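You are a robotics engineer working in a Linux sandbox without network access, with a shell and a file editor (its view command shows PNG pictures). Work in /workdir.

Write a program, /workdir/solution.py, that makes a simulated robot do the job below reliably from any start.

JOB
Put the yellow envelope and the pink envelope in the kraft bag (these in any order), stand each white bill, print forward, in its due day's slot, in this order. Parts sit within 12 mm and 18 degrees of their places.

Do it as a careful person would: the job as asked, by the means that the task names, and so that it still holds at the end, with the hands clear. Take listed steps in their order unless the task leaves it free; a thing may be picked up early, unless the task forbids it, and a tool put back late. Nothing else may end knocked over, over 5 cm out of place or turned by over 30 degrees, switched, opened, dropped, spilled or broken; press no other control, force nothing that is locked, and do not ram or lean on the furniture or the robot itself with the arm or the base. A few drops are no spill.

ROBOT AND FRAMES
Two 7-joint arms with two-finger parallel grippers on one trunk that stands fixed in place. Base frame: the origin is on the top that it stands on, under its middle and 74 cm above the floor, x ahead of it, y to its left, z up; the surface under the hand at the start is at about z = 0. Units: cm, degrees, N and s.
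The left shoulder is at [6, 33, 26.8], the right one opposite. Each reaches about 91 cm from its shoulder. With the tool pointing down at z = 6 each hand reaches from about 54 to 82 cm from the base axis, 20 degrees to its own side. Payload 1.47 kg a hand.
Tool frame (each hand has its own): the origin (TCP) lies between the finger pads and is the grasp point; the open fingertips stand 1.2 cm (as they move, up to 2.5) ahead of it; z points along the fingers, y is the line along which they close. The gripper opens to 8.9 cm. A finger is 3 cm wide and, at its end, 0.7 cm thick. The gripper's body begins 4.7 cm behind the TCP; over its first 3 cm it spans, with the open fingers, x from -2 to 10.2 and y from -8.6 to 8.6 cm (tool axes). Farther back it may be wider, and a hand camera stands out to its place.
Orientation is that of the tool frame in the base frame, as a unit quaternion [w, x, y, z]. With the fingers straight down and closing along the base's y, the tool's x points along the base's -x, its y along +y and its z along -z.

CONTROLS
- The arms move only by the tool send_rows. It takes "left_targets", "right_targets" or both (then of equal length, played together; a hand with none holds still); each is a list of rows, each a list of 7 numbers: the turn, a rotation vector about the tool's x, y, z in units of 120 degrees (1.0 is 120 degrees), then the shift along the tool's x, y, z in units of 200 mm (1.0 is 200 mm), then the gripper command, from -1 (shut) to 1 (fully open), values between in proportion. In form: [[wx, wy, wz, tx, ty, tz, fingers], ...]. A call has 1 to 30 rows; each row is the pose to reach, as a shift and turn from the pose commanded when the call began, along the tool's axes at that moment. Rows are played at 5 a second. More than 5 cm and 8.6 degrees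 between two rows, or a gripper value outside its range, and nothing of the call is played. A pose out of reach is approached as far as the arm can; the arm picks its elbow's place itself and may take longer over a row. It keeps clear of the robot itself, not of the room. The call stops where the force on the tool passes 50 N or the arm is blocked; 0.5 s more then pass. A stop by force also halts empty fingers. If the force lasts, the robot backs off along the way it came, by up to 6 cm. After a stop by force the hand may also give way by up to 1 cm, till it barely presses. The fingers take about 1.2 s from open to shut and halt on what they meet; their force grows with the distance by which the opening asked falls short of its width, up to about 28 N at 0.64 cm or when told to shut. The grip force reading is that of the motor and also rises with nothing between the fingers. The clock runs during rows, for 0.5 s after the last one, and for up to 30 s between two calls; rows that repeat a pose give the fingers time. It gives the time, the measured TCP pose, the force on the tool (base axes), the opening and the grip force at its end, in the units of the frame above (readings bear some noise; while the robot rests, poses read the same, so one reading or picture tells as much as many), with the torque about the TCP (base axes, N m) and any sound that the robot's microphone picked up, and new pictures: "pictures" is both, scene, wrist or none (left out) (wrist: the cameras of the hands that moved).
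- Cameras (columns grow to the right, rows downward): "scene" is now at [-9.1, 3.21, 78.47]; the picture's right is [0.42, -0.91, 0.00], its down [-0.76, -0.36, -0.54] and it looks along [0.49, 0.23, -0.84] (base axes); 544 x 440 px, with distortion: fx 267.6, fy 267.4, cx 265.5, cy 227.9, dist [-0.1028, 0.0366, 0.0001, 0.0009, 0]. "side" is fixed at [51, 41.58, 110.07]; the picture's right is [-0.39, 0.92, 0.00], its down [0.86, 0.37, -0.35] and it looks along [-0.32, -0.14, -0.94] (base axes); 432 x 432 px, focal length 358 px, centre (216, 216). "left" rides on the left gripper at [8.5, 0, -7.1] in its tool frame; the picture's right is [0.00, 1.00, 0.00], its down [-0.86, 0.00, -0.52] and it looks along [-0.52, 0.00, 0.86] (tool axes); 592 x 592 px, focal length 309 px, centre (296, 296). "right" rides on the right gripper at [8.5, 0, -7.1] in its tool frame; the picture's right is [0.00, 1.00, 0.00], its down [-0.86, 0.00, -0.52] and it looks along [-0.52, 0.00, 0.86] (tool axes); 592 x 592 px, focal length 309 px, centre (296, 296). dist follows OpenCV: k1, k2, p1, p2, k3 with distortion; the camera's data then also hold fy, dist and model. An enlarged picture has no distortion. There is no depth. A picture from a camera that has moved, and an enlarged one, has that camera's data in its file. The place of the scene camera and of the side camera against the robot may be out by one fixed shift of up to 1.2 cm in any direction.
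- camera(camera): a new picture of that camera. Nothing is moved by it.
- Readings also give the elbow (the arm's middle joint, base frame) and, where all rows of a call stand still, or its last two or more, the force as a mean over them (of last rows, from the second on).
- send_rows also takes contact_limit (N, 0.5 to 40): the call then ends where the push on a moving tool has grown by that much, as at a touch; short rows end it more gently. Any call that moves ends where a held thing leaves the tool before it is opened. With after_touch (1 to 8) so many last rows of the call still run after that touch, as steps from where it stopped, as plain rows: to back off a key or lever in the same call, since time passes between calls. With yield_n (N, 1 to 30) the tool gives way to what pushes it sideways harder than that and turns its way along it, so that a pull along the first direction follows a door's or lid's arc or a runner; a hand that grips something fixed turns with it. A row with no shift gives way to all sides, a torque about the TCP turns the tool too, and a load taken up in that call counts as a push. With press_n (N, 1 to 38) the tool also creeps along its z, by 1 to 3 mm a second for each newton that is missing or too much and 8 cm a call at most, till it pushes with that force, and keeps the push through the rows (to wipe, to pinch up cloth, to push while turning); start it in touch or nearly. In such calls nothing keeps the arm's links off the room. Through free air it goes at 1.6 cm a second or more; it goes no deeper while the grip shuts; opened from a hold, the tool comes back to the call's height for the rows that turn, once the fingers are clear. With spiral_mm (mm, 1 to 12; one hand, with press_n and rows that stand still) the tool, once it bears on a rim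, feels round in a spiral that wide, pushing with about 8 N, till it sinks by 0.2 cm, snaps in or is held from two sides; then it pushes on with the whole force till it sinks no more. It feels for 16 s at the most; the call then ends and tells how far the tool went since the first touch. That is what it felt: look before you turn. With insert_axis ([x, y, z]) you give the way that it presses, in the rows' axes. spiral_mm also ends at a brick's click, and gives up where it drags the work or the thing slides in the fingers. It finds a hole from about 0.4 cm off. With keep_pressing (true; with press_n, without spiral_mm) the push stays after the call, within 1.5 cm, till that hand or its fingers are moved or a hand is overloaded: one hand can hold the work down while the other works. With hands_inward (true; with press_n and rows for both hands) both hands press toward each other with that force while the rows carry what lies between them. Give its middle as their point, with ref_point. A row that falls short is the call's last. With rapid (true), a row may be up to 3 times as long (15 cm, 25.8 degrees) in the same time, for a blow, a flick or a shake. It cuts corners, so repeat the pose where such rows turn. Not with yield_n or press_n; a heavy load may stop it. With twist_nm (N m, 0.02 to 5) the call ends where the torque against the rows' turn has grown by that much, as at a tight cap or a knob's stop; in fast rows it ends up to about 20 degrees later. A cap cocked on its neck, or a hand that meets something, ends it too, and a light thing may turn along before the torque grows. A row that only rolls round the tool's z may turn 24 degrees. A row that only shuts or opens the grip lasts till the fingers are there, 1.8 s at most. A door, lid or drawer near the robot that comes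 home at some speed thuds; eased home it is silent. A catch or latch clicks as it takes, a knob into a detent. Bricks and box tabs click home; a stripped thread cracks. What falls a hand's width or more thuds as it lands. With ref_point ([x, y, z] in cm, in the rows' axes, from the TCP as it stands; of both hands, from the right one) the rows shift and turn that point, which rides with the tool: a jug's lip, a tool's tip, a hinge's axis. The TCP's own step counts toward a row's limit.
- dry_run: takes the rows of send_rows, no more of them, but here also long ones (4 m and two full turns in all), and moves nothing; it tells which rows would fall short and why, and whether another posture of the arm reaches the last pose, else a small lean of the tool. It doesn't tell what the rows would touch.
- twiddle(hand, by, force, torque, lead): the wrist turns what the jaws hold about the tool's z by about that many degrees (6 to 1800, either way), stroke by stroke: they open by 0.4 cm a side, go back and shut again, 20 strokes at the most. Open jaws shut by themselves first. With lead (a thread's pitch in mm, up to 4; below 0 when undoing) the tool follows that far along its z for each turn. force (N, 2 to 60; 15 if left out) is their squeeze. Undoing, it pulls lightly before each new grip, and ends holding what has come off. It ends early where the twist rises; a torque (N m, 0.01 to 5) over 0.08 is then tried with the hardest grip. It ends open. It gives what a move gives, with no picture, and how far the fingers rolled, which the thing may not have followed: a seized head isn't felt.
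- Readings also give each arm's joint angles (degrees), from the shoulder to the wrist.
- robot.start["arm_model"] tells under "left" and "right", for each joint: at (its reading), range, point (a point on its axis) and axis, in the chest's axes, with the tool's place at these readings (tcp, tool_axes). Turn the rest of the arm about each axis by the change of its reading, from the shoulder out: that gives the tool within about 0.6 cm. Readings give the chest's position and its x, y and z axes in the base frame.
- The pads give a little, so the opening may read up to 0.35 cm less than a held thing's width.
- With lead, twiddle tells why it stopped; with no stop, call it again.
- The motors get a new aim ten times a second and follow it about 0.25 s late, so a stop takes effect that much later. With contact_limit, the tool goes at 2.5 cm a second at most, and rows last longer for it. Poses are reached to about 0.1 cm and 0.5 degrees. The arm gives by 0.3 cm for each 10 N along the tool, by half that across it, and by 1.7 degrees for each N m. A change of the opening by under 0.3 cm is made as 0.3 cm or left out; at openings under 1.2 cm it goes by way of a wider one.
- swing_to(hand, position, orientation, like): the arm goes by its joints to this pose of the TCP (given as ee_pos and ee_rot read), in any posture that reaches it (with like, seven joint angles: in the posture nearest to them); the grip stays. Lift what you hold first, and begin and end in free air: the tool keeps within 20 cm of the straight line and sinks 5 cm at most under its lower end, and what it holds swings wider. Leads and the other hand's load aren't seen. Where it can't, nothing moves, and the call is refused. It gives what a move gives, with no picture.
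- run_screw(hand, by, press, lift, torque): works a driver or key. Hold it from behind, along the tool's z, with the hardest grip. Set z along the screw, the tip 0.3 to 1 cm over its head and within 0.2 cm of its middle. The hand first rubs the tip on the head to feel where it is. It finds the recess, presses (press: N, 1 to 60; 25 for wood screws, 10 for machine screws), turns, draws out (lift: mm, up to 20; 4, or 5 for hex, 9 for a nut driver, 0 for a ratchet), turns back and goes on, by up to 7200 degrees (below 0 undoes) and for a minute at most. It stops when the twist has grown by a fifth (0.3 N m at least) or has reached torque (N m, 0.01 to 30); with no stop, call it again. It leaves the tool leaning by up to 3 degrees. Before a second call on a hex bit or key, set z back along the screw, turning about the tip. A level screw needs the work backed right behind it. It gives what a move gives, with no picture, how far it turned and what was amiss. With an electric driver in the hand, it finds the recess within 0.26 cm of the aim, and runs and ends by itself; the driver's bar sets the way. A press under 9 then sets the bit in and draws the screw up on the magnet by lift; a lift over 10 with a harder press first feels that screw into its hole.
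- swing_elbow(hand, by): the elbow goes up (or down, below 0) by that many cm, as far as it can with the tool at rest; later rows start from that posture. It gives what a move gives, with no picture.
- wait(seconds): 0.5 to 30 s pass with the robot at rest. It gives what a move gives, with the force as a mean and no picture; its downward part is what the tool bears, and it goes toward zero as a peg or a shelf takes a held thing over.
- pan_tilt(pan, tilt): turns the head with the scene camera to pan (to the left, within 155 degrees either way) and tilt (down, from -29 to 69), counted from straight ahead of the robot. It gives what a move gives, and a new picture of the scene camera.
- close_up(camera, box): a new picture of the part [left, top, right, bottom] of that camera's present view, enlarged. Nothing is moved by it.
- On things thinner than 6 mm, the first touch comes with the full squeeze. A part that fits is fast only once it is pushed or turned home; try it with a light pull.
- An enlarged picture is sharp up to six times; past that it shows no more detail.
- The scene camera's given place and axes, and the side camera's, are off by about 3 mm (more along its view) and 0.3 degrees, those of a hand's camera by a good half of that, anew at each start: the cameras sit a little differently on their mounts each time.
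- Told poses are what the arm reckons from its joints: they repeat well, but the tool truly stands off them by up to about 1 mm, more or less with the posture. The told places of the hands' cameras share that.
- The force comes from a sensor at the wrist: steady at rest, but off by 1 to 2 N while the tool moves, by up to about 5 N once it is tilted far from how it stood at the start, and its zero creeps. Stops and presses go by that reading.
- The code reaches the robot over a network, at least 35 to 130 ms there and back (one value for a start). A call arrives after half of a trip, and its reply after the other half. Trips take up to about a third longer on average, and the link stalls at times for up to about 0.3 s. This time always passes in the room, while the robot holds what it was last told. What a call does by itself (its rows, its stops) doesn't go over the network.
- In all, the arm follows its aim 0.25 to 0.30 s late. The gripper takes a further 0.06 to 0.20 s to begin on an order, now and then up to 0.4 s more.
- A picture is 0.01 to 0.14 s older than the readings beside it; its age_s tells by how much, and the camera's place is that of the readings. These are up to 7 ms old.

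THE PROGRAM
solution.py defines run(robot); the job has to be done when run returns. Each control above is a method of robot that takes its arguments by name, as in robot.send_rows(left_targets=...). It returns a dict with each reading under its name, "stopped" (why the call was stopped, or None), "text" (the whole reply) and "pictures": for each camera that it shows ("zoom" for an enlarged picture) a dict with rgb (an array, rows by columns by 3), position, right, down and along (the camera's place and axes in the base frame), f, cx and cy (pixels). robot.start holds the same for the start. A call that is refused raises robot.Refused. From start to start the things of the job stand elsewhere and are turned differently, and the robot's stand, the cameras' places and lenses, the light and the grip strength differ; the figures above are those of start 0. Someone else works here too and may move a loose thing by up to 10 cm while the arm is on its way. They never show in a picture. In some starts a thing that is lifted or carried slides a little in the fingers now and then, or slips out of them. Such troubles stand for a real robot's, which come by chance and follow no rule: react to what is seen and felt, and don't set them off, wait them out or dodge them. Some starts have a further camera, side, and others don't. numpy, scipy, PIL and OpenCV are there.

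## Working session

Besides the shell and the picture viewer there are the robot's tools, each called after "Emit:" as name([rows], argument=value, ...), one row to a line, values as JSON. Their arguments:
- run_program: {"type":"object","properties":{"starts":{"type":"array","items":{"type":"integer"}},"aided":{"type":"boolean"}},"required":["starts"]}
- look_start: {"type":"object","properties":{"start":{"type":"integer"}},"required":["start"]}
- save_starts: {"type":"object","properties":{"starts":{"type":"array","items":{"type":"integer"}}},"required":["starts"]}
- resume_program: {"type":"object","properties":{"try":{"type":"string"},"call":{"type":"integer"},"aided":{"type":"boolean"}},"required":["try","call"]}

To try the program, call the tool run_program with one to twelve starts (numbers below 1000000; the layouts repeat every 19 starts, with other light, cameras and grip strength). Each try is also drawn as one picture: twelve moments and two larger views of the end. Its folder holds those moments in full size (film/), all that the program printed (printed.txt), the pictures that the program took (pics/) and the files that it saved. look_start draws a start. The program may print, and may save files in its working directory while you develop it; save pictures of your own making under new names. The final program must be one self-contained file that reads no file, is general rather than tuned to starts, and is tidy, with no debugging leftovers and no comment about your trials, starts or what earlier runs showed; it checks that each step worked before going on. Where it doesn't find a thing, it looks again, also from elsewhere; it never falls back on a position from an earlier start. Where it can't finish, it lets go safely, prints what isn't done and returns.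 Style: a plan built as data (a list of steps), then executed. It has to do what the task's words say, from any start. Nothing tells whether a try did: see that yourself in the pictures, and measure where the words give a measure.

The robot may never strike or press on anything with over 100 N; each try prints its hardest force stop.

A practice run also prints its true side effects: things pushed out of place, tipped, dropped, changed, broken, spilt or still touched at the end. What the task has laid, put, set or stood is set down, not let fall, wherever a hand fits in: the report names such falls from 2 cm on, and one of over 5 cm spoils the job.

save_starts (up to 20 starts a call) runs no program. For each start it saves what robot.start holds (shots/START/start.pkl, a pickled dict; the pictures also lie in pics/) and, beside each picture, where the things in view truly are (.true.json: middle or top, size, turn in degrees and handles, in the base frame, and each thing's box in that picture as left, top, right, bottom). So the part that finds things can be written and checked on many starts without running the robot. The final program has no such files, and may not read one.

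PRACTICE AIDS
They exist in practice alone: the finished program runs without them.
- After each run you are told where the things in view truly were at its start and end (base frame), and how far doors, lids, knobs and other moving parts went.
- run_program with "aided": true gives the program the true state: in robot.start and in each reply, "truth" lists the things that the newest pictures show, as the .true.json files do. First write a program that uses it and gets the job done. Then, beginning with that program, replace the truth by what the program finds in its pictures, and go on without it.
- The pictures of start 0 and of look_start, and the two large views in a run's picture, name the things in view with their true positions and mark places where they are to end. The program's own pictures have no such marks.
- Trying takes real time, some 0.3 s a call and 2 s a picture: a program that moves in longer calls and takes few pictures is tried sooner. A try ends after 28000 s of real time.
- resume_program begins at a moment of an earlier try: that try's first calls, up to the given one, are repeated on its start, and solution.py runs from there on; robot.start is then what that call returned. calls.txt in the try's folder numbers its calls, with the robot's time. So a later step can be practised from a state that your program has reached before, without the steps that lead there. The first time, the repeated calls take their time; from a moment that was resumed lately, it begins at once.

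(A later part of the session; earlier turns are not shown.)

View /workdir/my/scenes.png

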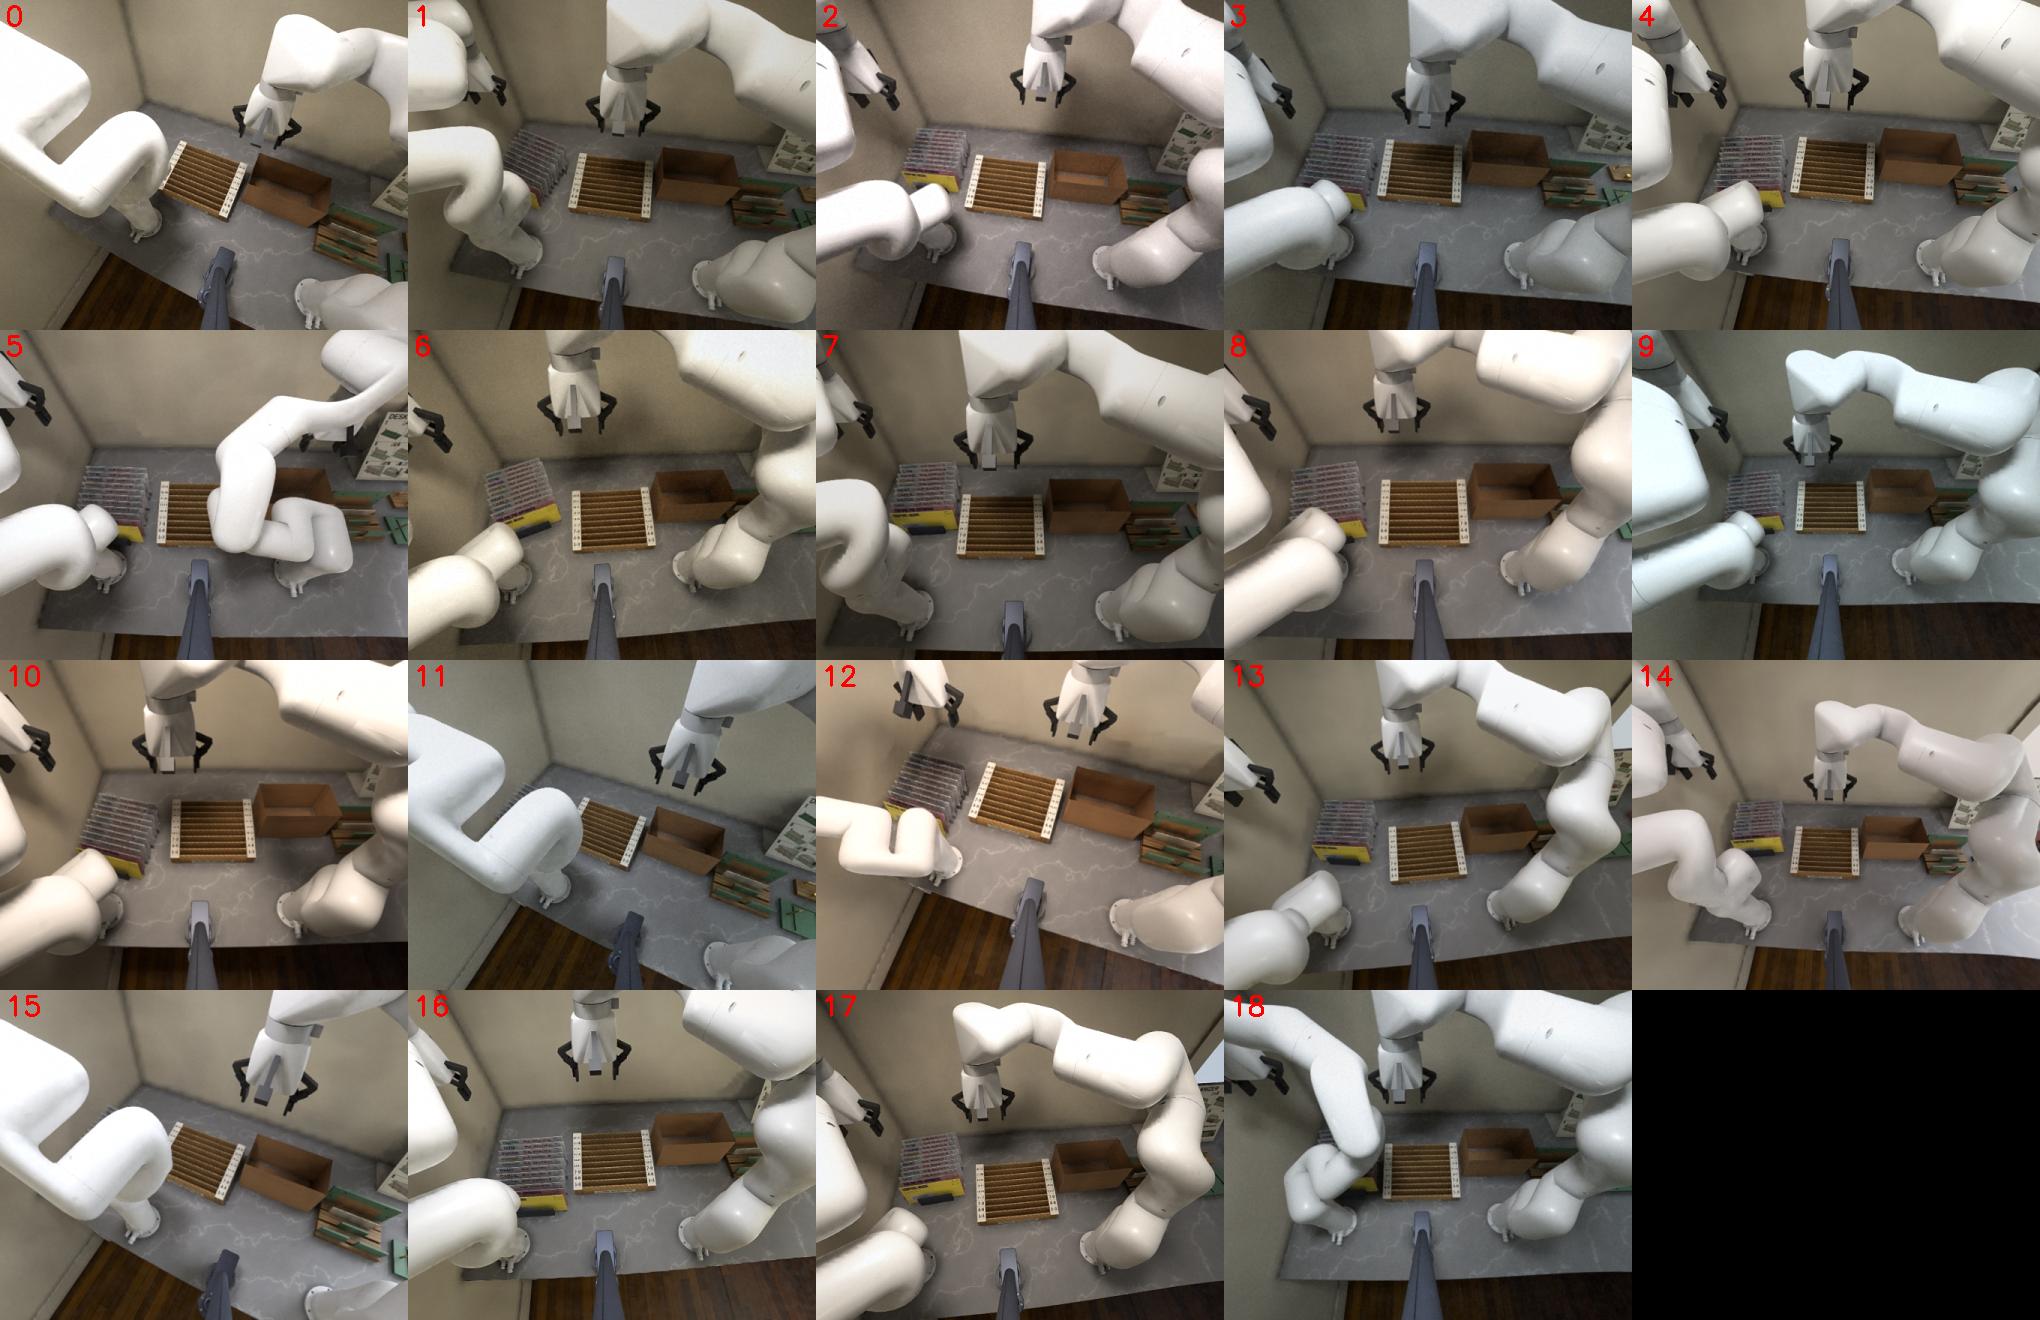

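```bash
cd /workdir; cat > summ.py <<'E'
import json,glob,pickle,sys
for s in range(19):
    d=pickle.load(open(f'shots/{s}/start.pkl','rb'))
    th={}
    for f in glob.glob(f'shots/{s}/pics/*.true.json'):
        for t in json.load(open(f))['things']: th[t['name']]=t
    env=[t for n,t in th.items() if t.get('size')==[24.1,0.2,10.5]]
    env.sort(key=lambda t:t['centre'][2])
    g=lambda n: (th[n]['centre'][:2],th[n].get('yaw')) if n in th else None
    print(s,'L',d['left_ee_pos'],'R',d['right_ee_pos'],'side' in d['pictures'],'hold',g('letter holder'),env[0]['yaw'],'org',g('bill organizer'),'bag',g('kraft bag'),''.join(t['name'][:2] for t in env))
    print('     ',d['left_joint angles'],d['right_joint angles'])
E
python3 summ.py; python3 -c "
import pickle, numpy as np, cv2
ims=[]
for s in (2,3,7,13,16,6):
    d=pickle.load(open(f'shots/{s}/start.pkl','rb'))
    im=d['pictures']['left']['rgb'].copy()[::-1,::-1].copy()
    cv2.putText(im,str(s),(5,25),0,0.9,(255,0,0),2)
    ims.append(im)
M=np.vstack([np.hstack(ims[i*3:i*3+3]) for i in range(2)])
cv2.imwrite('my/lefts.png',M[...,::-1])
"
```

```text
0 L [6.61, 62.39, 42.85] R [31.83, 3.62, 37.69] True hold ([19.6, 53.5], -115.0) -115.0 org ([30.8, 20.0], -90.0) bag ([37.8, -12.5], None) yepigawacareinpophgyde
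      [-79.4, -31.7, -5.8, 112.5, -3.1, 99.2, 95.1] [49.9, -5.1, 4.6, 98.2, 0.4, 87.0, -125.5]
1 L [43.55, 47.65, 37.77] R [31.89, 2.89, 41.41] True hold ([37.2, 40.6], -108.0) -108.0 org ([35.8, 5.0], -90.0) bag ([42.8, -27.5], None) yepigawacareinpophgyde
      [-72.0, -19.6, 41.0, 106.5, 12.7, 88.5, 147.0] [49.8, -4.6, 4.1, 91.4, 0.4, 93.2, -126.1]
2 L [29.45, 44.35, 46.26] R [39.09, 0.34, 43.91] True hold ([37.9, 43.6], -88.0) -88.0 org ([30.8, 10.0], -90.0) bag ([37.8, -22.5], None) yepigawacareinpophgyde
      [-44.2, -35.4, 9.9, 108.1, 6.0, 106.8, 145.6] [37.5, 3.0, 8.1, 78.4, -0.4, 98.8, -134.6]
3 L [30.06, 44.13, 39.88] R [32.01, 2.78, 38.5] True hold ([30.7, 36.5], -92.0) -92.0 org ([35.8, 5.0], -90.0) bag ([42.8, -27.5], None) yepigawacareinpophgyde
      [-52.7, -41.0, 16.1, 121.7, 10.6, 98.3, 140.9] [48.9, -6.0, 4.6, 97.7, 0.6, 88.3, -126.3]
4 L [30.68, 38.77, 42.16] R [31.46, 6.09, 43.44] True hold ([29.0, 36.0], -82.0) -82.0 org ([35.8, 5.0], -90.0) bag ([42.8, -27.5], None) yepigawacareinpophgyde
      [-37.9, -41.0, 13.4, 118.2, 8.9, 102.0, 154.2] [52.8, 1.7, 4.2, 80.7, -0.1, 97.6, -123.1]
5 L [30.3, 41.6, 46.64] R [32.71, -33.01, 35.7] True hold None -92.0 org None bag ([32.8, -32.5], None) yepigawacareinpophgyde
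      [-51.2, -37.3, 16.4, 107.2, 10.4, 108.6, 145.3] [-95.1, -76.4, 36.1, 124.5, 41.9, 120.9, 119.4]
6 L [26.11, 38.22, 48.05] R [31.88, 3.35, 45.68] True hold None -70.0 org ([25.8, -5.0], -90.0) bag ([32.8, -37.5], None) yepigawacareinpophgyde
      [-42.0, -43.1, 11.5, 108.1, 8.6, 114.1, 150.0] [49.9, -0.8, 4.6, 79.7, 0.0, 101.0, -125.4]
7 L [42.76, 44.63, 43.46] R [31.75, 4.49, 42.09] True hold ([47.2, 35.7], -86.0) -86.0 org ([35.8, 5.0], -90.0) bag ([42.8, -27.5], None) yepigawacareinpophgyde
      [-76.8, -22.5, 43.9, 97.1, 15.6, 99.1, 147.3] [50.0, -1.7, 5.4, 87.0, 0.1, 94.7, -124.6]
8 L [26.04, 38.25, 45.63] R [38.56, 6.89, 35.01] True hold ([27.7, 34.6], -82.0) -82.0 org ([25.8, 0.0], -90.0) bag ([32.8, -32.5], None) yepigawacareinpophgyde
      [-49.7, -47.1, 14.6, 113.8, 11.5, 112.0, 144.8] [46.0, 7.6, 5.3, 87.8, -0.7, 84.7, -128.8]
9 L [30.91, 34.44, 46.71] R [31.64, 5.09, 37.0] True hold ([30.9, 35.0], -83.0) -83.0 org ([30.8, 0.0], -90.0) bag ([37.8, -32.5], None) yepigawacareinpophgyde
      [-51.5, -42.2, 22.8, 107.2, 16.2, 111.8, 152.0] [51.0, -3.2, 4.9, 97.2, 0.2, 86.1, -124.2]
10 L [27.33, 37.35, 47.31] R [31.53, 5.83, 42.04] True hold ([31.2, 29.8], -104.0) -104.0 org ([35.8, -5.0], -90.0) bag ([42.8, -37.5], None) yepigawacareinpophgyde
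      [-46.1, -43.6, 14.9, 109.0, 11.1, 113.1, 149.2] [52.5, 0.3, 4.2, 84.8, 0.0, 94.9, -123.3]
11 L [6.64, 62.32, 38.47] R [31.96, 2.52, 45.4] True hold ([25.8, 58.6], -96.0) -96.0 org None bag ([42.8, -7.5], None) yepigawacareinpophgyde
      [-76.5, -34.8, -7.9, 121.9, -4.6, 92.6, 96.7] [49.0, -2.3, 4.6, 81.9, 0.2, 100.4, -126.3]
12 L [30.64, 34.62, 42.01] R [39.13, 1.27, 38.21] True hold ([26.5, 48.4], -92.0) -92.0 org ([35.8, 15.0], -90.0) bag ([42.8, -17.5], None) yepigawacareinpophgyde
      [65.8, -55.8, -29.8, 116.8, -26.5, 112.9, -142.9] [41.0, 0.7, 5.0, 90.7, -0.1, 88.5, -134.0]
13 L [26.9, 37.62, 47.59] R [39.17, 0.65, 43.43] True hold None -98.0 org ([30.8, -5.0], -90.0) bag ([37.8, -37.5], None) yepigawacareinpophgyde
      [-36.3, -42.1, 10.3, 108.8, 7.5, 112.7, 154.3] [37.9, 3.0, 7.9, 79.2, -0.4, 97.8, -134.2]
14 L [42.25, 49.5, 44.58] R [39.05, 2.89, 38.29] True hold ([47.2, 40.4], -83.0) -83.0 org ([35.8, 5.0], -90.0) bag ([42.8, -27.5], None) yepigawacareinpophgyde
      [-61.2, -13.3, 30.1, 92.6, 6.7, 98.9, 149.3] [41.9, 3.1, 5.7, 87.8, -0.3, 89.2, -132.4]
15 L [6.62, 62.35, 40.64] R [31.48, 6.01, 46.48] True hold ([25.4, 58.9], -94.0) -94.0 org None bag ([42.8, -7.5], None) yepigawacareinpophgyde
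      [-77.3, -33.5, -7.2, 117.4, -4.1, 95.9, 96.1] [51.7, 4.5, 5.6, 72.0, -0.4, 103.5, -122.8]
16 L [34.24, 37.49, 44.23] R [39.18, 0.03, 44.1] True hold ([29.0, 25.5], -89.0) -89.0 org ([35.8, -5.0], -90.0) bag ([42.8, -37.5], None) yepigawacareinpophgyde
      [-58.6, -39.2, 27.2, 109.4, 17.5, 105.8, 147.9] [37.6, 2.7, 7.6, 78.4, -0.4, 98.9, -134.8]
17 L [30.72, 34.63, 44.85] R [39.08, 2.84, 39.09] True hold ([43.6, 29.8], -85.0) -85.0 org ([30.8, -5.0], -90.0) bag ([37.8, -37.5], None) yepigawacareinpophgyde
      [-52.6, -44.9, 23.2, 111.9, 17.1, 109.7, 150.2] [42.9, 3.4, 4.6, 86.1, -0.3, 90.5, -132.5]
18 L [32.29, 41.82, 45.65] R [31.73, 4.31, 41.36] True hold ([29.6, 31.5], -87.0) -87.0 org ([25.8, 0.0], -90.0) bag ([32.8, -32.5], None) yepigawacareinpophgyde
      [-117.1, -61.8, 33.4, 102.9, 37.8, 127.5, 105.6] [51.0, -2.4, 4.3, 89.1, 0.2, 93.4, -124.8]
```

View /workdir/my/lefts.png

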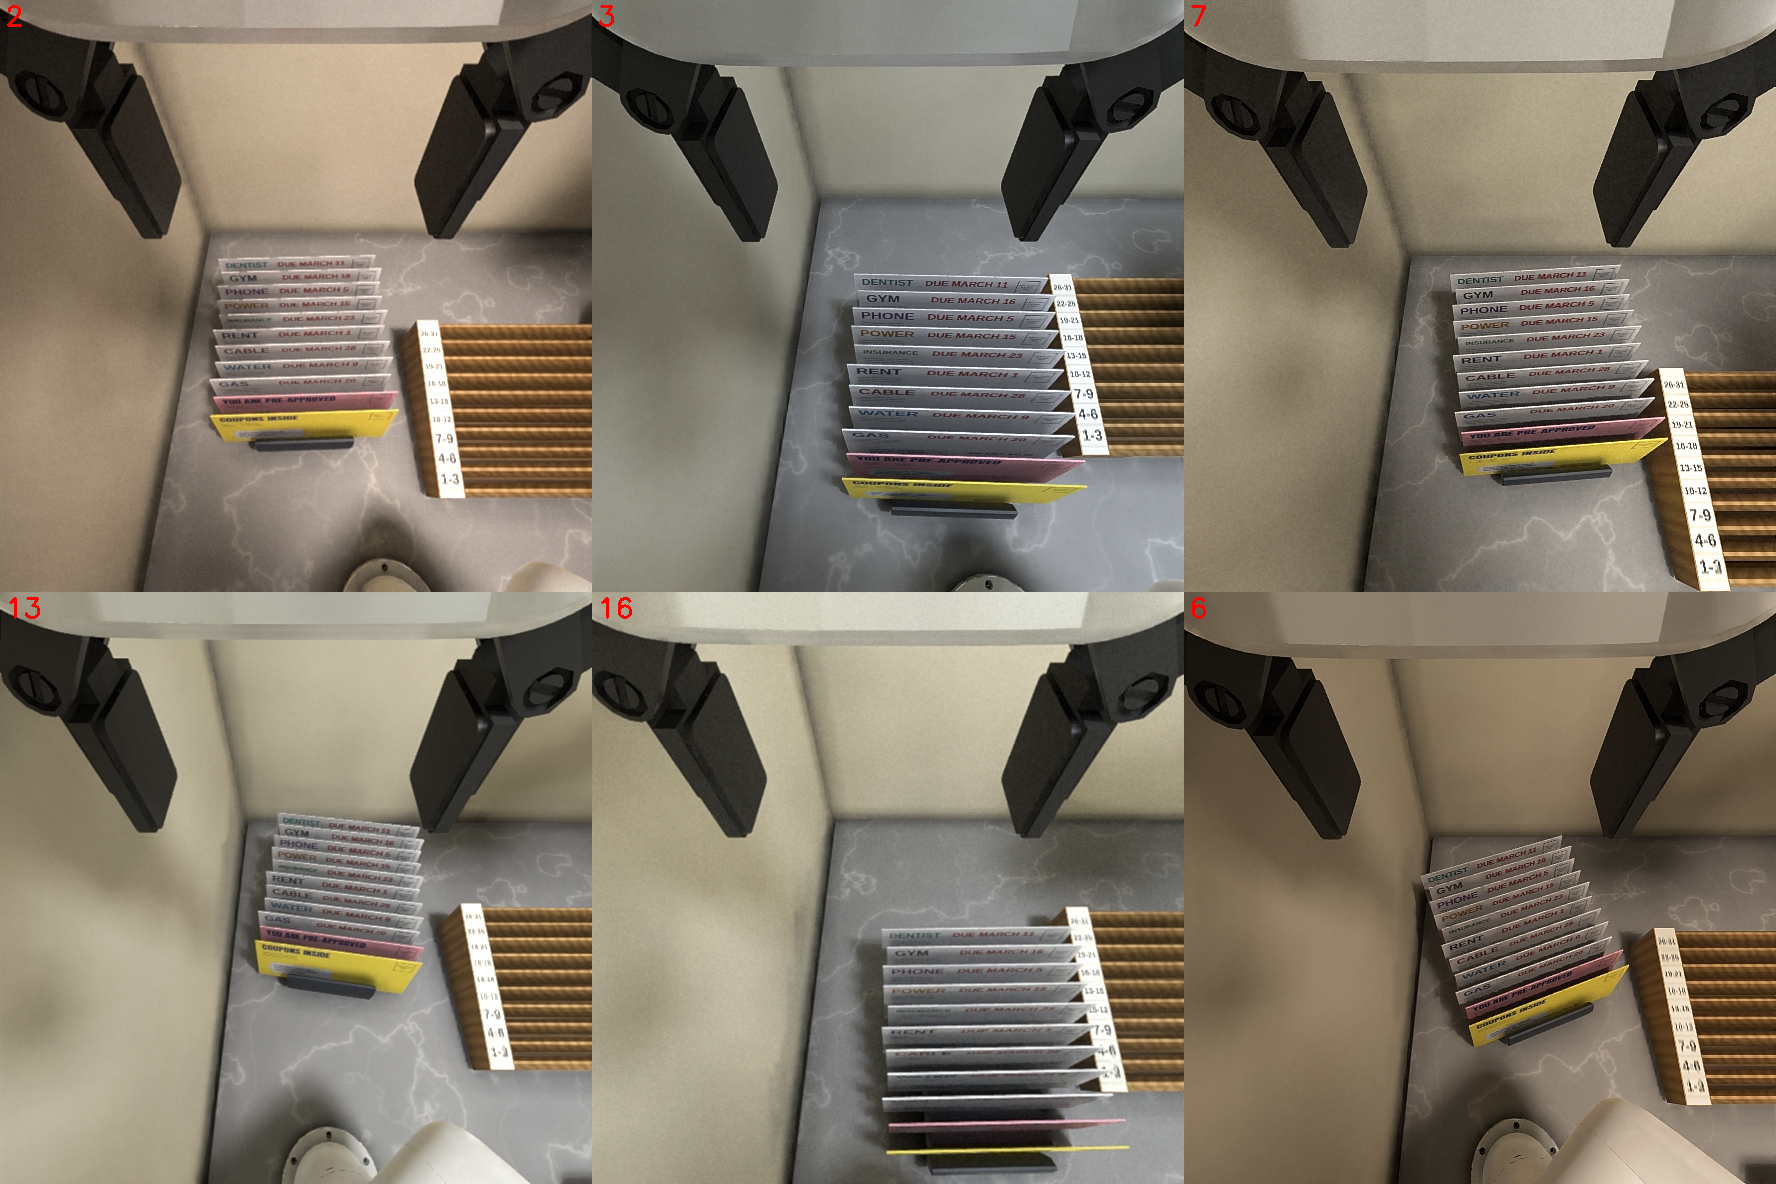

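```bash
cd /workdir; cat > base.py <<'E'
import numpy as np, cv2, pickle, time
from scipy.spatial.transform import Rotation as Rot

def quat_to_R(q): return Rot.from_quat([q[1],q[2],q[3],q[0]]).as_matrix()
def R_to_quat(R):
    x,y,z,w=Rot.from_matrix(R).as_quat(); return [w,x,y,z]
def rot(axis,deg): return Rot.from_rotvec(np.radians(deg)*np.array(axis,float)).as_matrix()
DOWN=np.diag([-1.,1,-1])
class Bot:
    def __init__(s,robot):
        s.r=robot; s.last=robot.start; s.grip={'left':1.,'right':1.}; s.n=0
    def pose(s,h): return np.array(s.last[h+'_ee_pos']),quat_to_R(s.last[h+'_ee_rot'])
    def keep(s,r):
        if 'left_ee_pos' in r: s.last=r
        return r
    def rows(s,h,path,grip,step=4.5,turn=8):
        p0,R0=s.pose(h); out=[]; pa,Ra=p0,R0
        for p,R in path:
            p=np.array(p,float); rv=Rot.from_matrix(Ra.T@R).as_rotvec()
            n=max(1,int(np.ceil(max(np.linalg.norm(p-pa)/step,np.degrees(np.linalg.norm(rv))/turn))))
            for i in range(1,n+1):
                out.append((pa+(p-pa)*i/n,Ra@Rot.from_rotvec(rv*i/n).as_matrix()))
            pa,Ra=p,R
        return out
    def enc(s,h,poses,grip):
        p0,R0=s.pose(h)
        return [[*(np.degrees(Rot.from_matrix(R0.T@R).as_rotvec())/120),*(R0.T@(p-p0)/20),grip] for p,R in poses]
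    def move(s,h,path,grip=None,step=4.5,turn=8,hold=1,**kw):
        if grip is not None: s.grip[h]=grip
        P=s.rows(h,path,grip,step,turn); P+=P[-1:]*hold
        for i in range(0,len(P),18):
            r=s.keep(s.r.send_rows(**{h+'_targets':[[float(v) for v in row] for row in s.enc(h,P[i:i+18],s.grip[h])]},**kw))
            if r['stopped']: print('STOP',r['stopped']); break
        return r
    def shot(s,cam,name,box=None):
        r=s.r.camera(camera=cam) if box is None else s.r.close_up(camera=cam,box=box)
        p=r['pictures'][cam if box is None else 'zoom']
        pickle.dump((p,{k:v for k,v in s.last.items() if k!='pictures'},r.get('truth')),open(name+'.pkl','wb'))
        return p
def truth(r):
    t=r['truth']
    if isinstance(t,dict): t=t['things']
    return {x['name']:x for x in t}
E
cat base.py > solution.py; cat >> solution.py <<'E'
def run(robot):
    b=Bot(robot); T=truth(robot.start)
    print(robot.start['truth'])
    org=np.array(T['bill organizer']['centre']); hol=np.array(T['letter holder']['centre']); bag=np.array(T['kraft bag']['centre'])
    b.shot('left','a0'); b.shot('left','a0z',[170,100,390,320])
    r=b.move('right',[([org[0]-4,org[1],26],DOWN)]); print(r['text'])
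    b.shot('right','o1'); b.shot('right','o1z',[0,0,592,592])
    Rr=rot([0,0,1],-90)@DOWN
    r=b.move('right',[([org[0],org[1]+4,26],Rr)]); print(r['text'])
    b.shot('right','o2'); b.shot('right','o2z',[0,0,592,592])
    r=b.move('right',[([bag[0],bag[1]+4,30],Rr)]); print(r['text'])
    b.shot('right','b1')
    for g in (0,-0.6,-0.75,-0.85,-1):
        r=b.move('right',[([bag[0],bag[1]+4,30],Rr)],grip=g,hold=6); print(g,r['right_gripper_width'],r['right_grasp_force'],r['time'])
        b.shot('right','g%d'%(abs(g)*100))
    r=b.move('left',[([hol[0],hol[1],26],Rr)]); print(r['text'])
    b.shot('left','h1'); b.shot('scene','s1')
    r=b.move('left',[([org[0],org[1],26],Rr)],grip=-0.75); print(r['text'])
    b.shot('left','o3'); b.shot('scene','s2'); b.shot('scene','s2z',[180,100,330,250]); b.shot('side','sd')
    for y in (-10,-20,-25,-30,-35):
        p0,R0=b.pose('left')
        r=robot.dry_run(left_targets=[[float(v) for v in row] for row in b.enc('left',[(np.array([42.8,y,30]),Rr)],0)])
        print(y,{k:v for k,v in r.items()})
E
```

```text
(no output)
```

Emit:
run_program(starts=[3], aided=true)

```text
start 3: the program ran to its end; ended at 25 s after 33 calls; force stops 0; side effects: none; picture: runs/002_start3/film.png
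truly, at the start (base frame, cm): yellow envelope middle [20.3, 36.8, 6.4], turned -92.0 degrees; kraft bag middle [42.8, -27.5, 6.4]; pink envelope middle [22.5, 36.4, 6.8], turned -92.0 degrees; rent bill middle [31.3, 36.8, 8.4], turned -92.0 degrees; phone bill middle [37.9, 36.5, 9.6], turned -92.0 degrees; water bill middle [26.9, 36.4, 7.6], turned -92.0 degrees; dentist bill middle [42.3, 36.5, 10.4], turned -92.0 degrees; power bill middle [35.7, 36.5, 9.2], turned -92.0 degrees; gym bill middle [40.1, 35.9, 10.0], turned -92.0 degrees; gas bill middle [24.7, 37.0, 7.2], turned -92.0 degrees; insurance bill middle [33.5, 36.1, 8.8], turned -92.0 degrees; cable bill middle [29.1, 36.5, 8.0], turned -92.0 degrees; bill organizer middle [35.8, 5.0, 5.0], turned -90.0 degrees; letter holder middle [30.7, 36.5, 4.9], turned -92.0 degrees
truly, at the end (base frame, cm): yellow envelope middle [20.3, 36.8, 6.4], turned -92.0 degrees; kraft bag middle [42.8, -27.5, 6.4]; pink envelope middle [22.5, 36.4, 6.8], turned -92.0 degrees; rent bill middle [31.3, 36.8, 8.4], turned -92.0 degrees; phone bill middle [37.9, 36.5, 9.6], turned -92.0 degrees; water bill middle [26.9, 36.4, 7.6], turned -92.0 degrees; dentist bill middle [42.3, 36.5, 10.4], turned -92.0 degrees; power bill middle [35.7, 36.5, 9.2], turned -92.0 degrees; gym bill middle [40.1, 35.9, 10.0], turned -92.0 degrees; gas bill middle [24.7, 37.0, 7.2], turned -92.0 degrees; insurance bill middle [33.5, 36.1, 8.8], turned -92.0 degrees; cable bill middle [29.1, 36.5, 8.0], turned -92.0 degrees; bill organizer middle [35.8, 5.0, 5.0], turned -90.0 degrees; letter holder middle [30.7, 36.5, 4.9], turned -92.0 degrees; short upright middle [28.9, -50.2, 3.6], turned -90.0 degrees; top panel middle [42.7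, -56.5, 6.6], turned -90.0 degrees
: row 1 (row 1: the arm would meet the other arm; short by 19.4 cm and 0.0 degrees; no clear posture reaches the last pose from here)', 'left hand would fall short': 'row 1 (row 1: the arm would meet the other arm; short by 19.4 cm and 0.0 degrees; no clear posture reaches the last pose from here)', 'truth': [{'name': 'yellow envelope', 'centre': [20.3, 36.8, 6.4], 'size': [24.1, 0.2, 10.5], 'yaw': -92.0, 'tilt': 10, 'foot_top_z': [1.2, 11.6]}, {'name': 'kraft bag', 'centre': [42.8, -27.5, 6.4], 'corners': [[35.3, -13.5, 12.0], [35.3, -41.5, 0.0], [50.3, -41.5, 2.7], [50.3, -13.5, 0.0]], 'top_z': 16.0}, {'name': 'pink envelope', 'centre': [22.5, 36.4, 6.8], 'size': [24.1, 0.2, 10.5], 'yaw': -92.0, 'tilt': 10, 'foot_top_z': [1.6, 12.0]}, {'name': 'rent bill', 'centre': [31.3, 36.8, 8.4], 'size': [24.1, 0.2, 10.5], 'yaw': -92.0, 'tilt': 10, 'foot_top_z': [3.2, 13.6]}, {'name': 'phone bill', 'centre': [37.9, 36.5, 9.6], 'size': [24.1, 0.2, 10.5], 'yaw': -92.0, 'tilt': 10, 'foot_top_z': [4.4, 14.8]}, {'name': 'water bill', 'centre': [26.9, 36.4, 7.6], 'size': [24.1, 0.2, 10.5], 'yaw': -92.0, 'tilt': 10, 'foot_top_z': [2.4, 12.8]}, {'name': 'dentist bill', 'centre': [42.3, 36.5, 10.4], 'size': [24.1, 0.2, 10.5], 'yaw': -92.0, 'tilt': 10, 'foot_top_z': [5.2, 15.6]}, {'name': 'power bill', 'centre': [35.7, 36.5, 9.2], 'size': [24.1, 0.2, 10.5], 'yaw': -92.0, 'tilt': 10, 'foot_top_z': [4.0, 14.4]}, {'name': 'gym bill', 'centre': [40.1, 35.9, 10.0], 'size': [24.1, 0.2, 10.5], 'yaw': -92.0, 'tilt': 10, 'foot_top_z': [4.8, 15.2]}, {'name': 'gas bill', 'centre': [24.7, 37.0, 7.2], 'size': [24.1, 0.2, 10.5], 'yaw': -92.0, 'tilt': 10, 'foot_top_z': [2.0, 12.4]}, {'name': 'insurance bill', 'centre': [33.5, 36.1, 8.8], 'size': [24.1, 0.2, 10.5], 'yaw':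 -92.0, 'tilt': 10, 'foot_top_z': [3.6, 14.0]}, {'name': 'cable bill', 'centre': [29.1, 36.5, 8.0], 'size': [24.1, 0.2, 10.5], 'yaw': -92.0, 'tilt': 10, 'foot_top_z': [2.8, 13.2]}, {'name': 'bill organizer', 'centre': [35.8, 5.0, 5.0], 'size': [31.5, 23.4, 10.1], 'yaw': -90.0, 'tilt': 0, 'foot_top_z': [0.0, 10.1]}, {'name': 'letter holder', 'centre': [30.7, 36.5, 4.9], 'size': [14.0, 25.7, 9.8], 'yaw': -92.0, 'tilt': 0, 'foot_top_z': [0.0, 9.8]}, {'name': 'short upright', 'centre': [28.9, -50.2, 3.6], 'size': [9.4, 0.8, 5.6], 'yaw': -90.0, 'tilt': 0, 'foot_top_z': [0.8, 6.4]}, {'name': 'top panel', 'centre': [42.7, -56.5, 6.6], 'size': [22.8, 11.6, 0.8], 'yaw': -90.0, 'tilt': 90, 'foot_top_z': [0.8, 12.4]}], 'pictures': {}}
```

```bash
cd /workdir; ls runs/002_start3 runs/002_start3/pics | tr '\n' ' '; cut -c1-260 runs/002_start3/printed.txt | grep -v "^chest\|^head\|moment\|grasp_force\|^$" | sed -n '2,200p' | awk '!s[$0]++' | head -80; cat runs/002_start3/calls.txt | cut -c1-150 | head -12
```

```text
runs/002_start3: a0.pkl a0z.pkl b1.pkl calls.txt film film.png g0.pkl g100.pkl g60.pkl g75.pkl g85.pkl h1.pkl o1.pkl o1z.pkl o2.pkl o2z.pkl o3.pkl pics printed.txt s1.pkl s2.pkl s2z.pkl sd.pkl solution.py  runs/002_start3/pics: 000_left.json 000_left.png 000_right.json 000_right.png 000_scene.json 000_scene.png 000_side.json 000_side.png 001_left.json 001_left.png 002_zoom.json 002_zoom.png 004_right.json 004_right.png 005_zoom.json 005_zoom.png 008_right.json 008_right.png 009_zoom.json 009_zoom.png 011_right.json 011_right.png 013_right.json 013_right.png 016_right.json 016_right.png 018_right.json 018_right.png 020_right.json 020_right.png 023_right.json 023_right.png 025_left.json 025_left.png 026_scene.json 026_scene.png 028_left.json 028_left.png 029_scene.json 029_scene.png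 030_zoom.json 030_zoom.png 031_side.json 031_side.png time: 1.6
left_ee_pos: [30.05, 44.13, 39.88]
left_ee_rot: [-0.001, 0.001, 1.0, -0.001]
left_wrist_force: [0.1, 0.0, 0.1]
left_gripper_width: 8.87
left_joint angles: [-52.8, -41.1, 16.0, 121.7, 10.6, 98.3, 140.9]
left_elbow: [-2.22, 19.8, 52.22]
right_ee_pos: [31.76, 4.99, 25.98]
right_ee_rot: [-0.002, 0.002, 1.0, 0.0]
right_wrist_force: [-0.2, -0.1, 0.1]
right_gripper_width: 8.87
right_joint angles: [49.2, -3.1, 6.5, 115.1, 0.5, 68.0, -124.3]
right_elbow: [7.9, -29.89, 56.28]
right joints allow a turn about the tool's z of: [300.0, -50.0]
time: 5.1
left_ee_pos: [30.06, 44.13, 39.87]
left_wrist_force: [0.0, 0.0, 0.0]
right_ee_pos: [35.84, 9.03, 26.08]
right_ee_rot: [0.001, 0.705, 0.709, 0.001]
right_wrist_force: [-0.2, 0.0, 0.0]
right_joint angles: [48.7, 7.6, 6.4, 102.4, -1.1, 69.9, -34.9]
right_elbow: [11.49, -25.8, 55.2]
right joints allow a turn about the tool's z of: [210.0, -140.0]
time: 7.7
left_ee_pos: [30.06, 44.12, 39.87]
left_wrist_force: [0.0, 0.0, -0.1]
right_ee_pos: [42.72, -23.58, 29.93]
right_ee_rot: [0.002, 0.707, 0.707, 0.001]
right_wrist_force: [-0.1, 0.1, 0.3]
right_joint angles: [33.5, -20.5, -16.2, 124.8, -6.0, 74.8, -70.2]
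right_elbow: [2.22, -37.31, 56.01]
right joints allow a turn about the tool's z of: [260.0, -160.0]
0 4.45 0.0 9.8
-0.6 1.77 0.0 11.8
-0.75 1.16 0.2 13.9
-0.85 0.68 0.1 16.2
-1 0.0 22.3 18.3
time: 21.6
left_ee_pos: [30.74, 36.46, 26.01]
left_ee_rot: [0.001, 0.707, 0.707, 0.001]
left_wrist_force: [-0.1, 0.1, 0.1]
left_joint angles: [-21.2, -47.7, 9.9, 149.5, 7.5, 77.7, 73.9]
left_elbow: [-10.71, 25.59, 50.29]
right_ee_pos: [42.85, -23.55, 29.97]
right_ee_rot: [-0.001, 0.706, 0.708, -0.001]
right_wrist_force: [-0.2, 0.1, 0.2]
right_gripper_width: 0.0
right_joint angles: [33.5, -19.9, -16.4, 124.1, -5.6, 75.3, -70.5]
right_elbow: [2.49, -37.12, 56.08]
left joints allow a turn about the tool's z of: [350.0, -180.0]
time: 24.1
left_ee_pos: [35.79, 4.96, 25.99]
left_ee_rot: [-0.001, 0.706, 0.708, -0.002]
left_wrist_force: [0.0, 0.3, 0.0]
left_gripper_width: 1.08
left_joint angles: [-17.7, -22.8, 53.3, 124.3, 19.4, 71.0, 116.9]
left_elbow: [-0.8, 26.41, 55.0]
right_ee_pos: [42.85, -23.56, 29.98]
right_wrist_force: [0.0, 0.0, 0.1]
left joints allow a turn about the tool's z of: [300.0, -80.0]
-10 {'stopped': None, 'text': 'every row is in reach', 'every row is in reach': '', 'truth': [{'name': 'yellow envelope', 'centre': [20.3, 36.8, 6.4], 'size': [24.1, 0.2, 10.5], 'yaw': -92.0, 'tilt': 10, 'foot_top_z': [1.2, 11.6]}, {'name': 'kraft bag', 'centr
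-20 {'stopped': None, 'text': 'left hand would fall short: row 1 (row 1: the arm would meet the other arm; short by 4.4 cm and 0.0 degrees; no clear posture reaches the last pose from here; it does with the tool turned by [-15.0, 0.0, 0.0] degrees about the ba
-25 {'stopped': None, 'text': 'left hand would fall short: row 1 (row 1: the arm would meet the other arm; short by 9.4 cm and 0.0 degrees; no clear posture reaches the last pose from here; it does with the tool turned by [-21.0, -21.0, 0.0] degrees about the 
-30 {'stopped': None, 'text': 'left hand would fall short: row 1 (row 1: the arm would meet the other arm; short by 14.4 cm and 0.0 degrees; no clear posture reaches the last pose from here)', 'left hand would fall short': 'row 1 (row 1: the arm would meet the
-35 {'stopped': None, 'text': 'left hand would fall short: row 1 (row 1: the arm would meet the other arm; short by 19.4 cm and 0.0 degrees; no clear posture reaches the last pose from here)', 'left hand would fall short': 'row 1 (row 1: the arm would meet the
1 0.1 s camera
2 0.2 s close_up
3 1.6 s send_rows
4 1.8 s camera
5 1.9 s close_up
6 5.1 s send_rows
7 5.2 s camera
8 5.2 s close_up
9 7.7 s send_rows
10 7.7 s camera
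11 9.8 s send_rows
12 9.8 s camera
```

```bash
cd /workdir; cat > mont.py <<'E'
import sys,cv2,numpy as np,pickle
def load(f):
    if f.endswith('.pkl'): return pickle.load(open(f,'rb'))[0]['rgb'][...,::-1].copy()
    return cv2.imread(f)
def mont(ims,out,cols=3,size=None):
    if size: ims=[cv2.resize(i,(size,int(size*i.shape[0]/i.shape[1])),interpolation=cv2.INTER_AREA) for i in ims]
    H=max(i.shape[0] for i in ims); W=max(i.shape[1] for i in ims)
    rows=-(-len(ims)//cols); M=np.zeros((rows*H,cols*W,3),np.uint8)
    for k,i in enumerate(ims): M[k//cols*H:k//cols*H+i.shape[0],k%cols*W:k%cols*W+i.shape[1]]=i
    cv2.imwrite(out,M)
if __name__=='__main__':
    out,cols,size=sys.argv[1],int(sys.argv[2]),int(sys.argv[3])
    ims=[load(f) for f in sys.argv[4:]]
    print([i.shape for i in ims][:8])
    mont(ims,out,cols,size or None)
E
cd runs/002_start3; python3 ../../mont.py ../../my/m.png 3 0 a0z.pkl o1z.pkl o2z.pkl b1.pkl h1.pkl o3.pkl; python3 -c "
import pickle
for n in ['a0z','o1z','s2z']:
    p=pickle.load(open(n+'.pkl','rb'))[0]; print({k:v for k,v in p.items() if k!='rgb'})"
```

```text
[(592, 592, 3), (592, 592, 3), (592, 592, 3), (592, 592, 3), (592, 592, 3), (592, 592, 3)]
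{'position': array([21.63, 44.07, 46.94]), 'right': array([ 0.0013,  1.    , -0.0033]), 'down': array([8.574e-01, 6.000e-04, 5.146e-01]), 'along': array([ 0.5146, -0.0035, -0.8574]), 'f': 831.5, 'cx': 339.1, 'cy': 527.4, 'age_s': 0.099}
{'position': array([23.23,  5.15, 33.14]), 'right': array([ 3.6e-03,  1.0e+00, -5.0e-04]), 'down': array([ 0.8576, -0.0028,  0.5143]), 'along': array([ 0.5143, -0.0023, -0.8576]), 'f': 309.0, 'cx': 296.0, 'cy': 296.0, 'age_s': 0.103}
{'position': array([-8.54,  0.68, 78.33]), 'right': array([ 0.0909, -0.9959,  0.    ]), 'down': array([-0.8473, -0.0774, -0.5254]), 'along': array([ 0.5233,  0.0478, -0.8508]), 'f': 814.2, 'cx': 303.5, 'cy': 377.5, 'age_s': 0.11}
```

View /workdir/my/m.png

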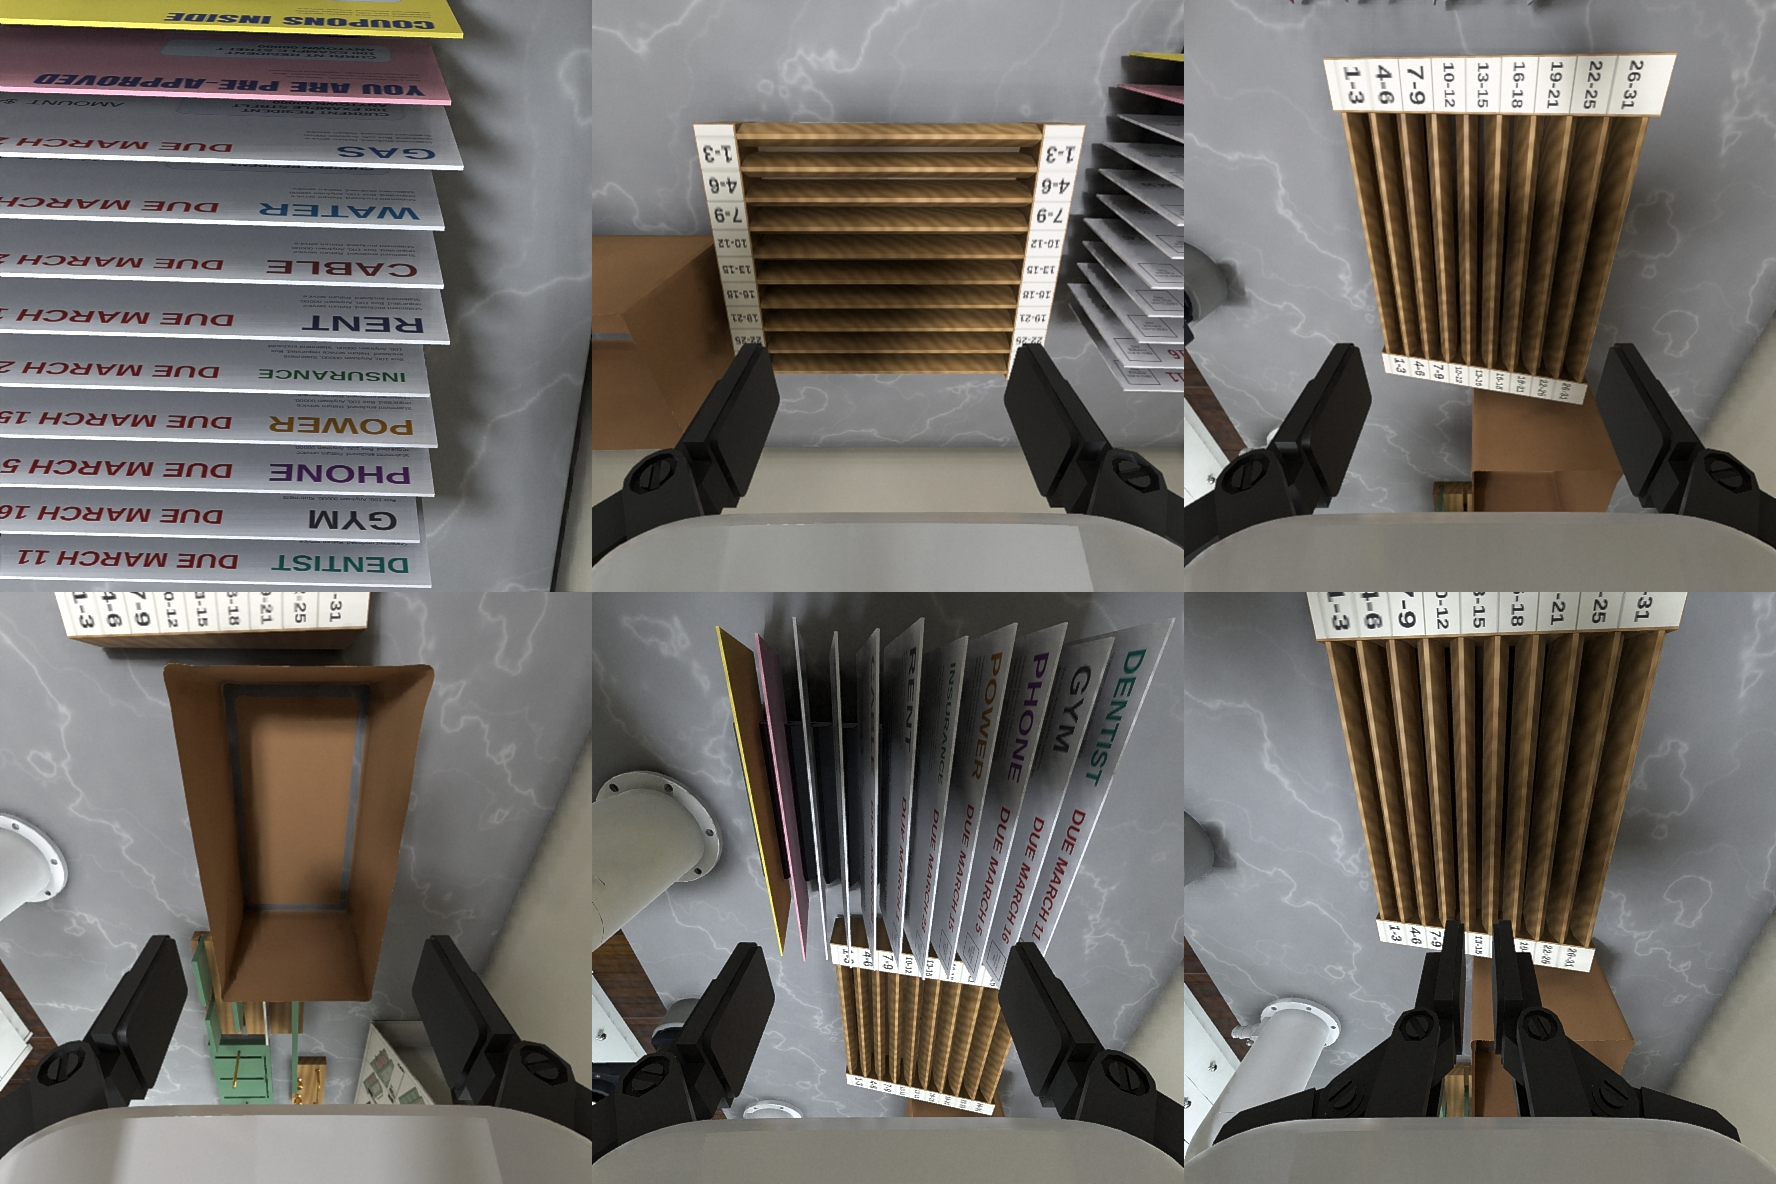

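```bash
cd /workdir/runs/002_start3; python3 - <<'E'
import sys; sys.path.insert(0,'../..')
from mont import *
a=load('o1z.pkl')[100:400,80:520]; b=load('o2z.pkl')[30:420,120:510]
a=cv2.resize(a,None,fx=2.5,fy=2.5,interpolation=cv2.INTER_CUBIC); b=cv2.resize(b,None,fx=2.5,fy=2.5,interpolation=cv2.INTER_CUBIC)
g=lambda i:(255*(i/255.)**0.7).astype(np.uint8)
mont([g(a),g(b)],'../../my/m.png',2)
mont([load('s2z.pkl'),load('s2.pkl'),load('g100.pkl')],'../../my/m2.png',3)
E
```

```text
(no output)
```

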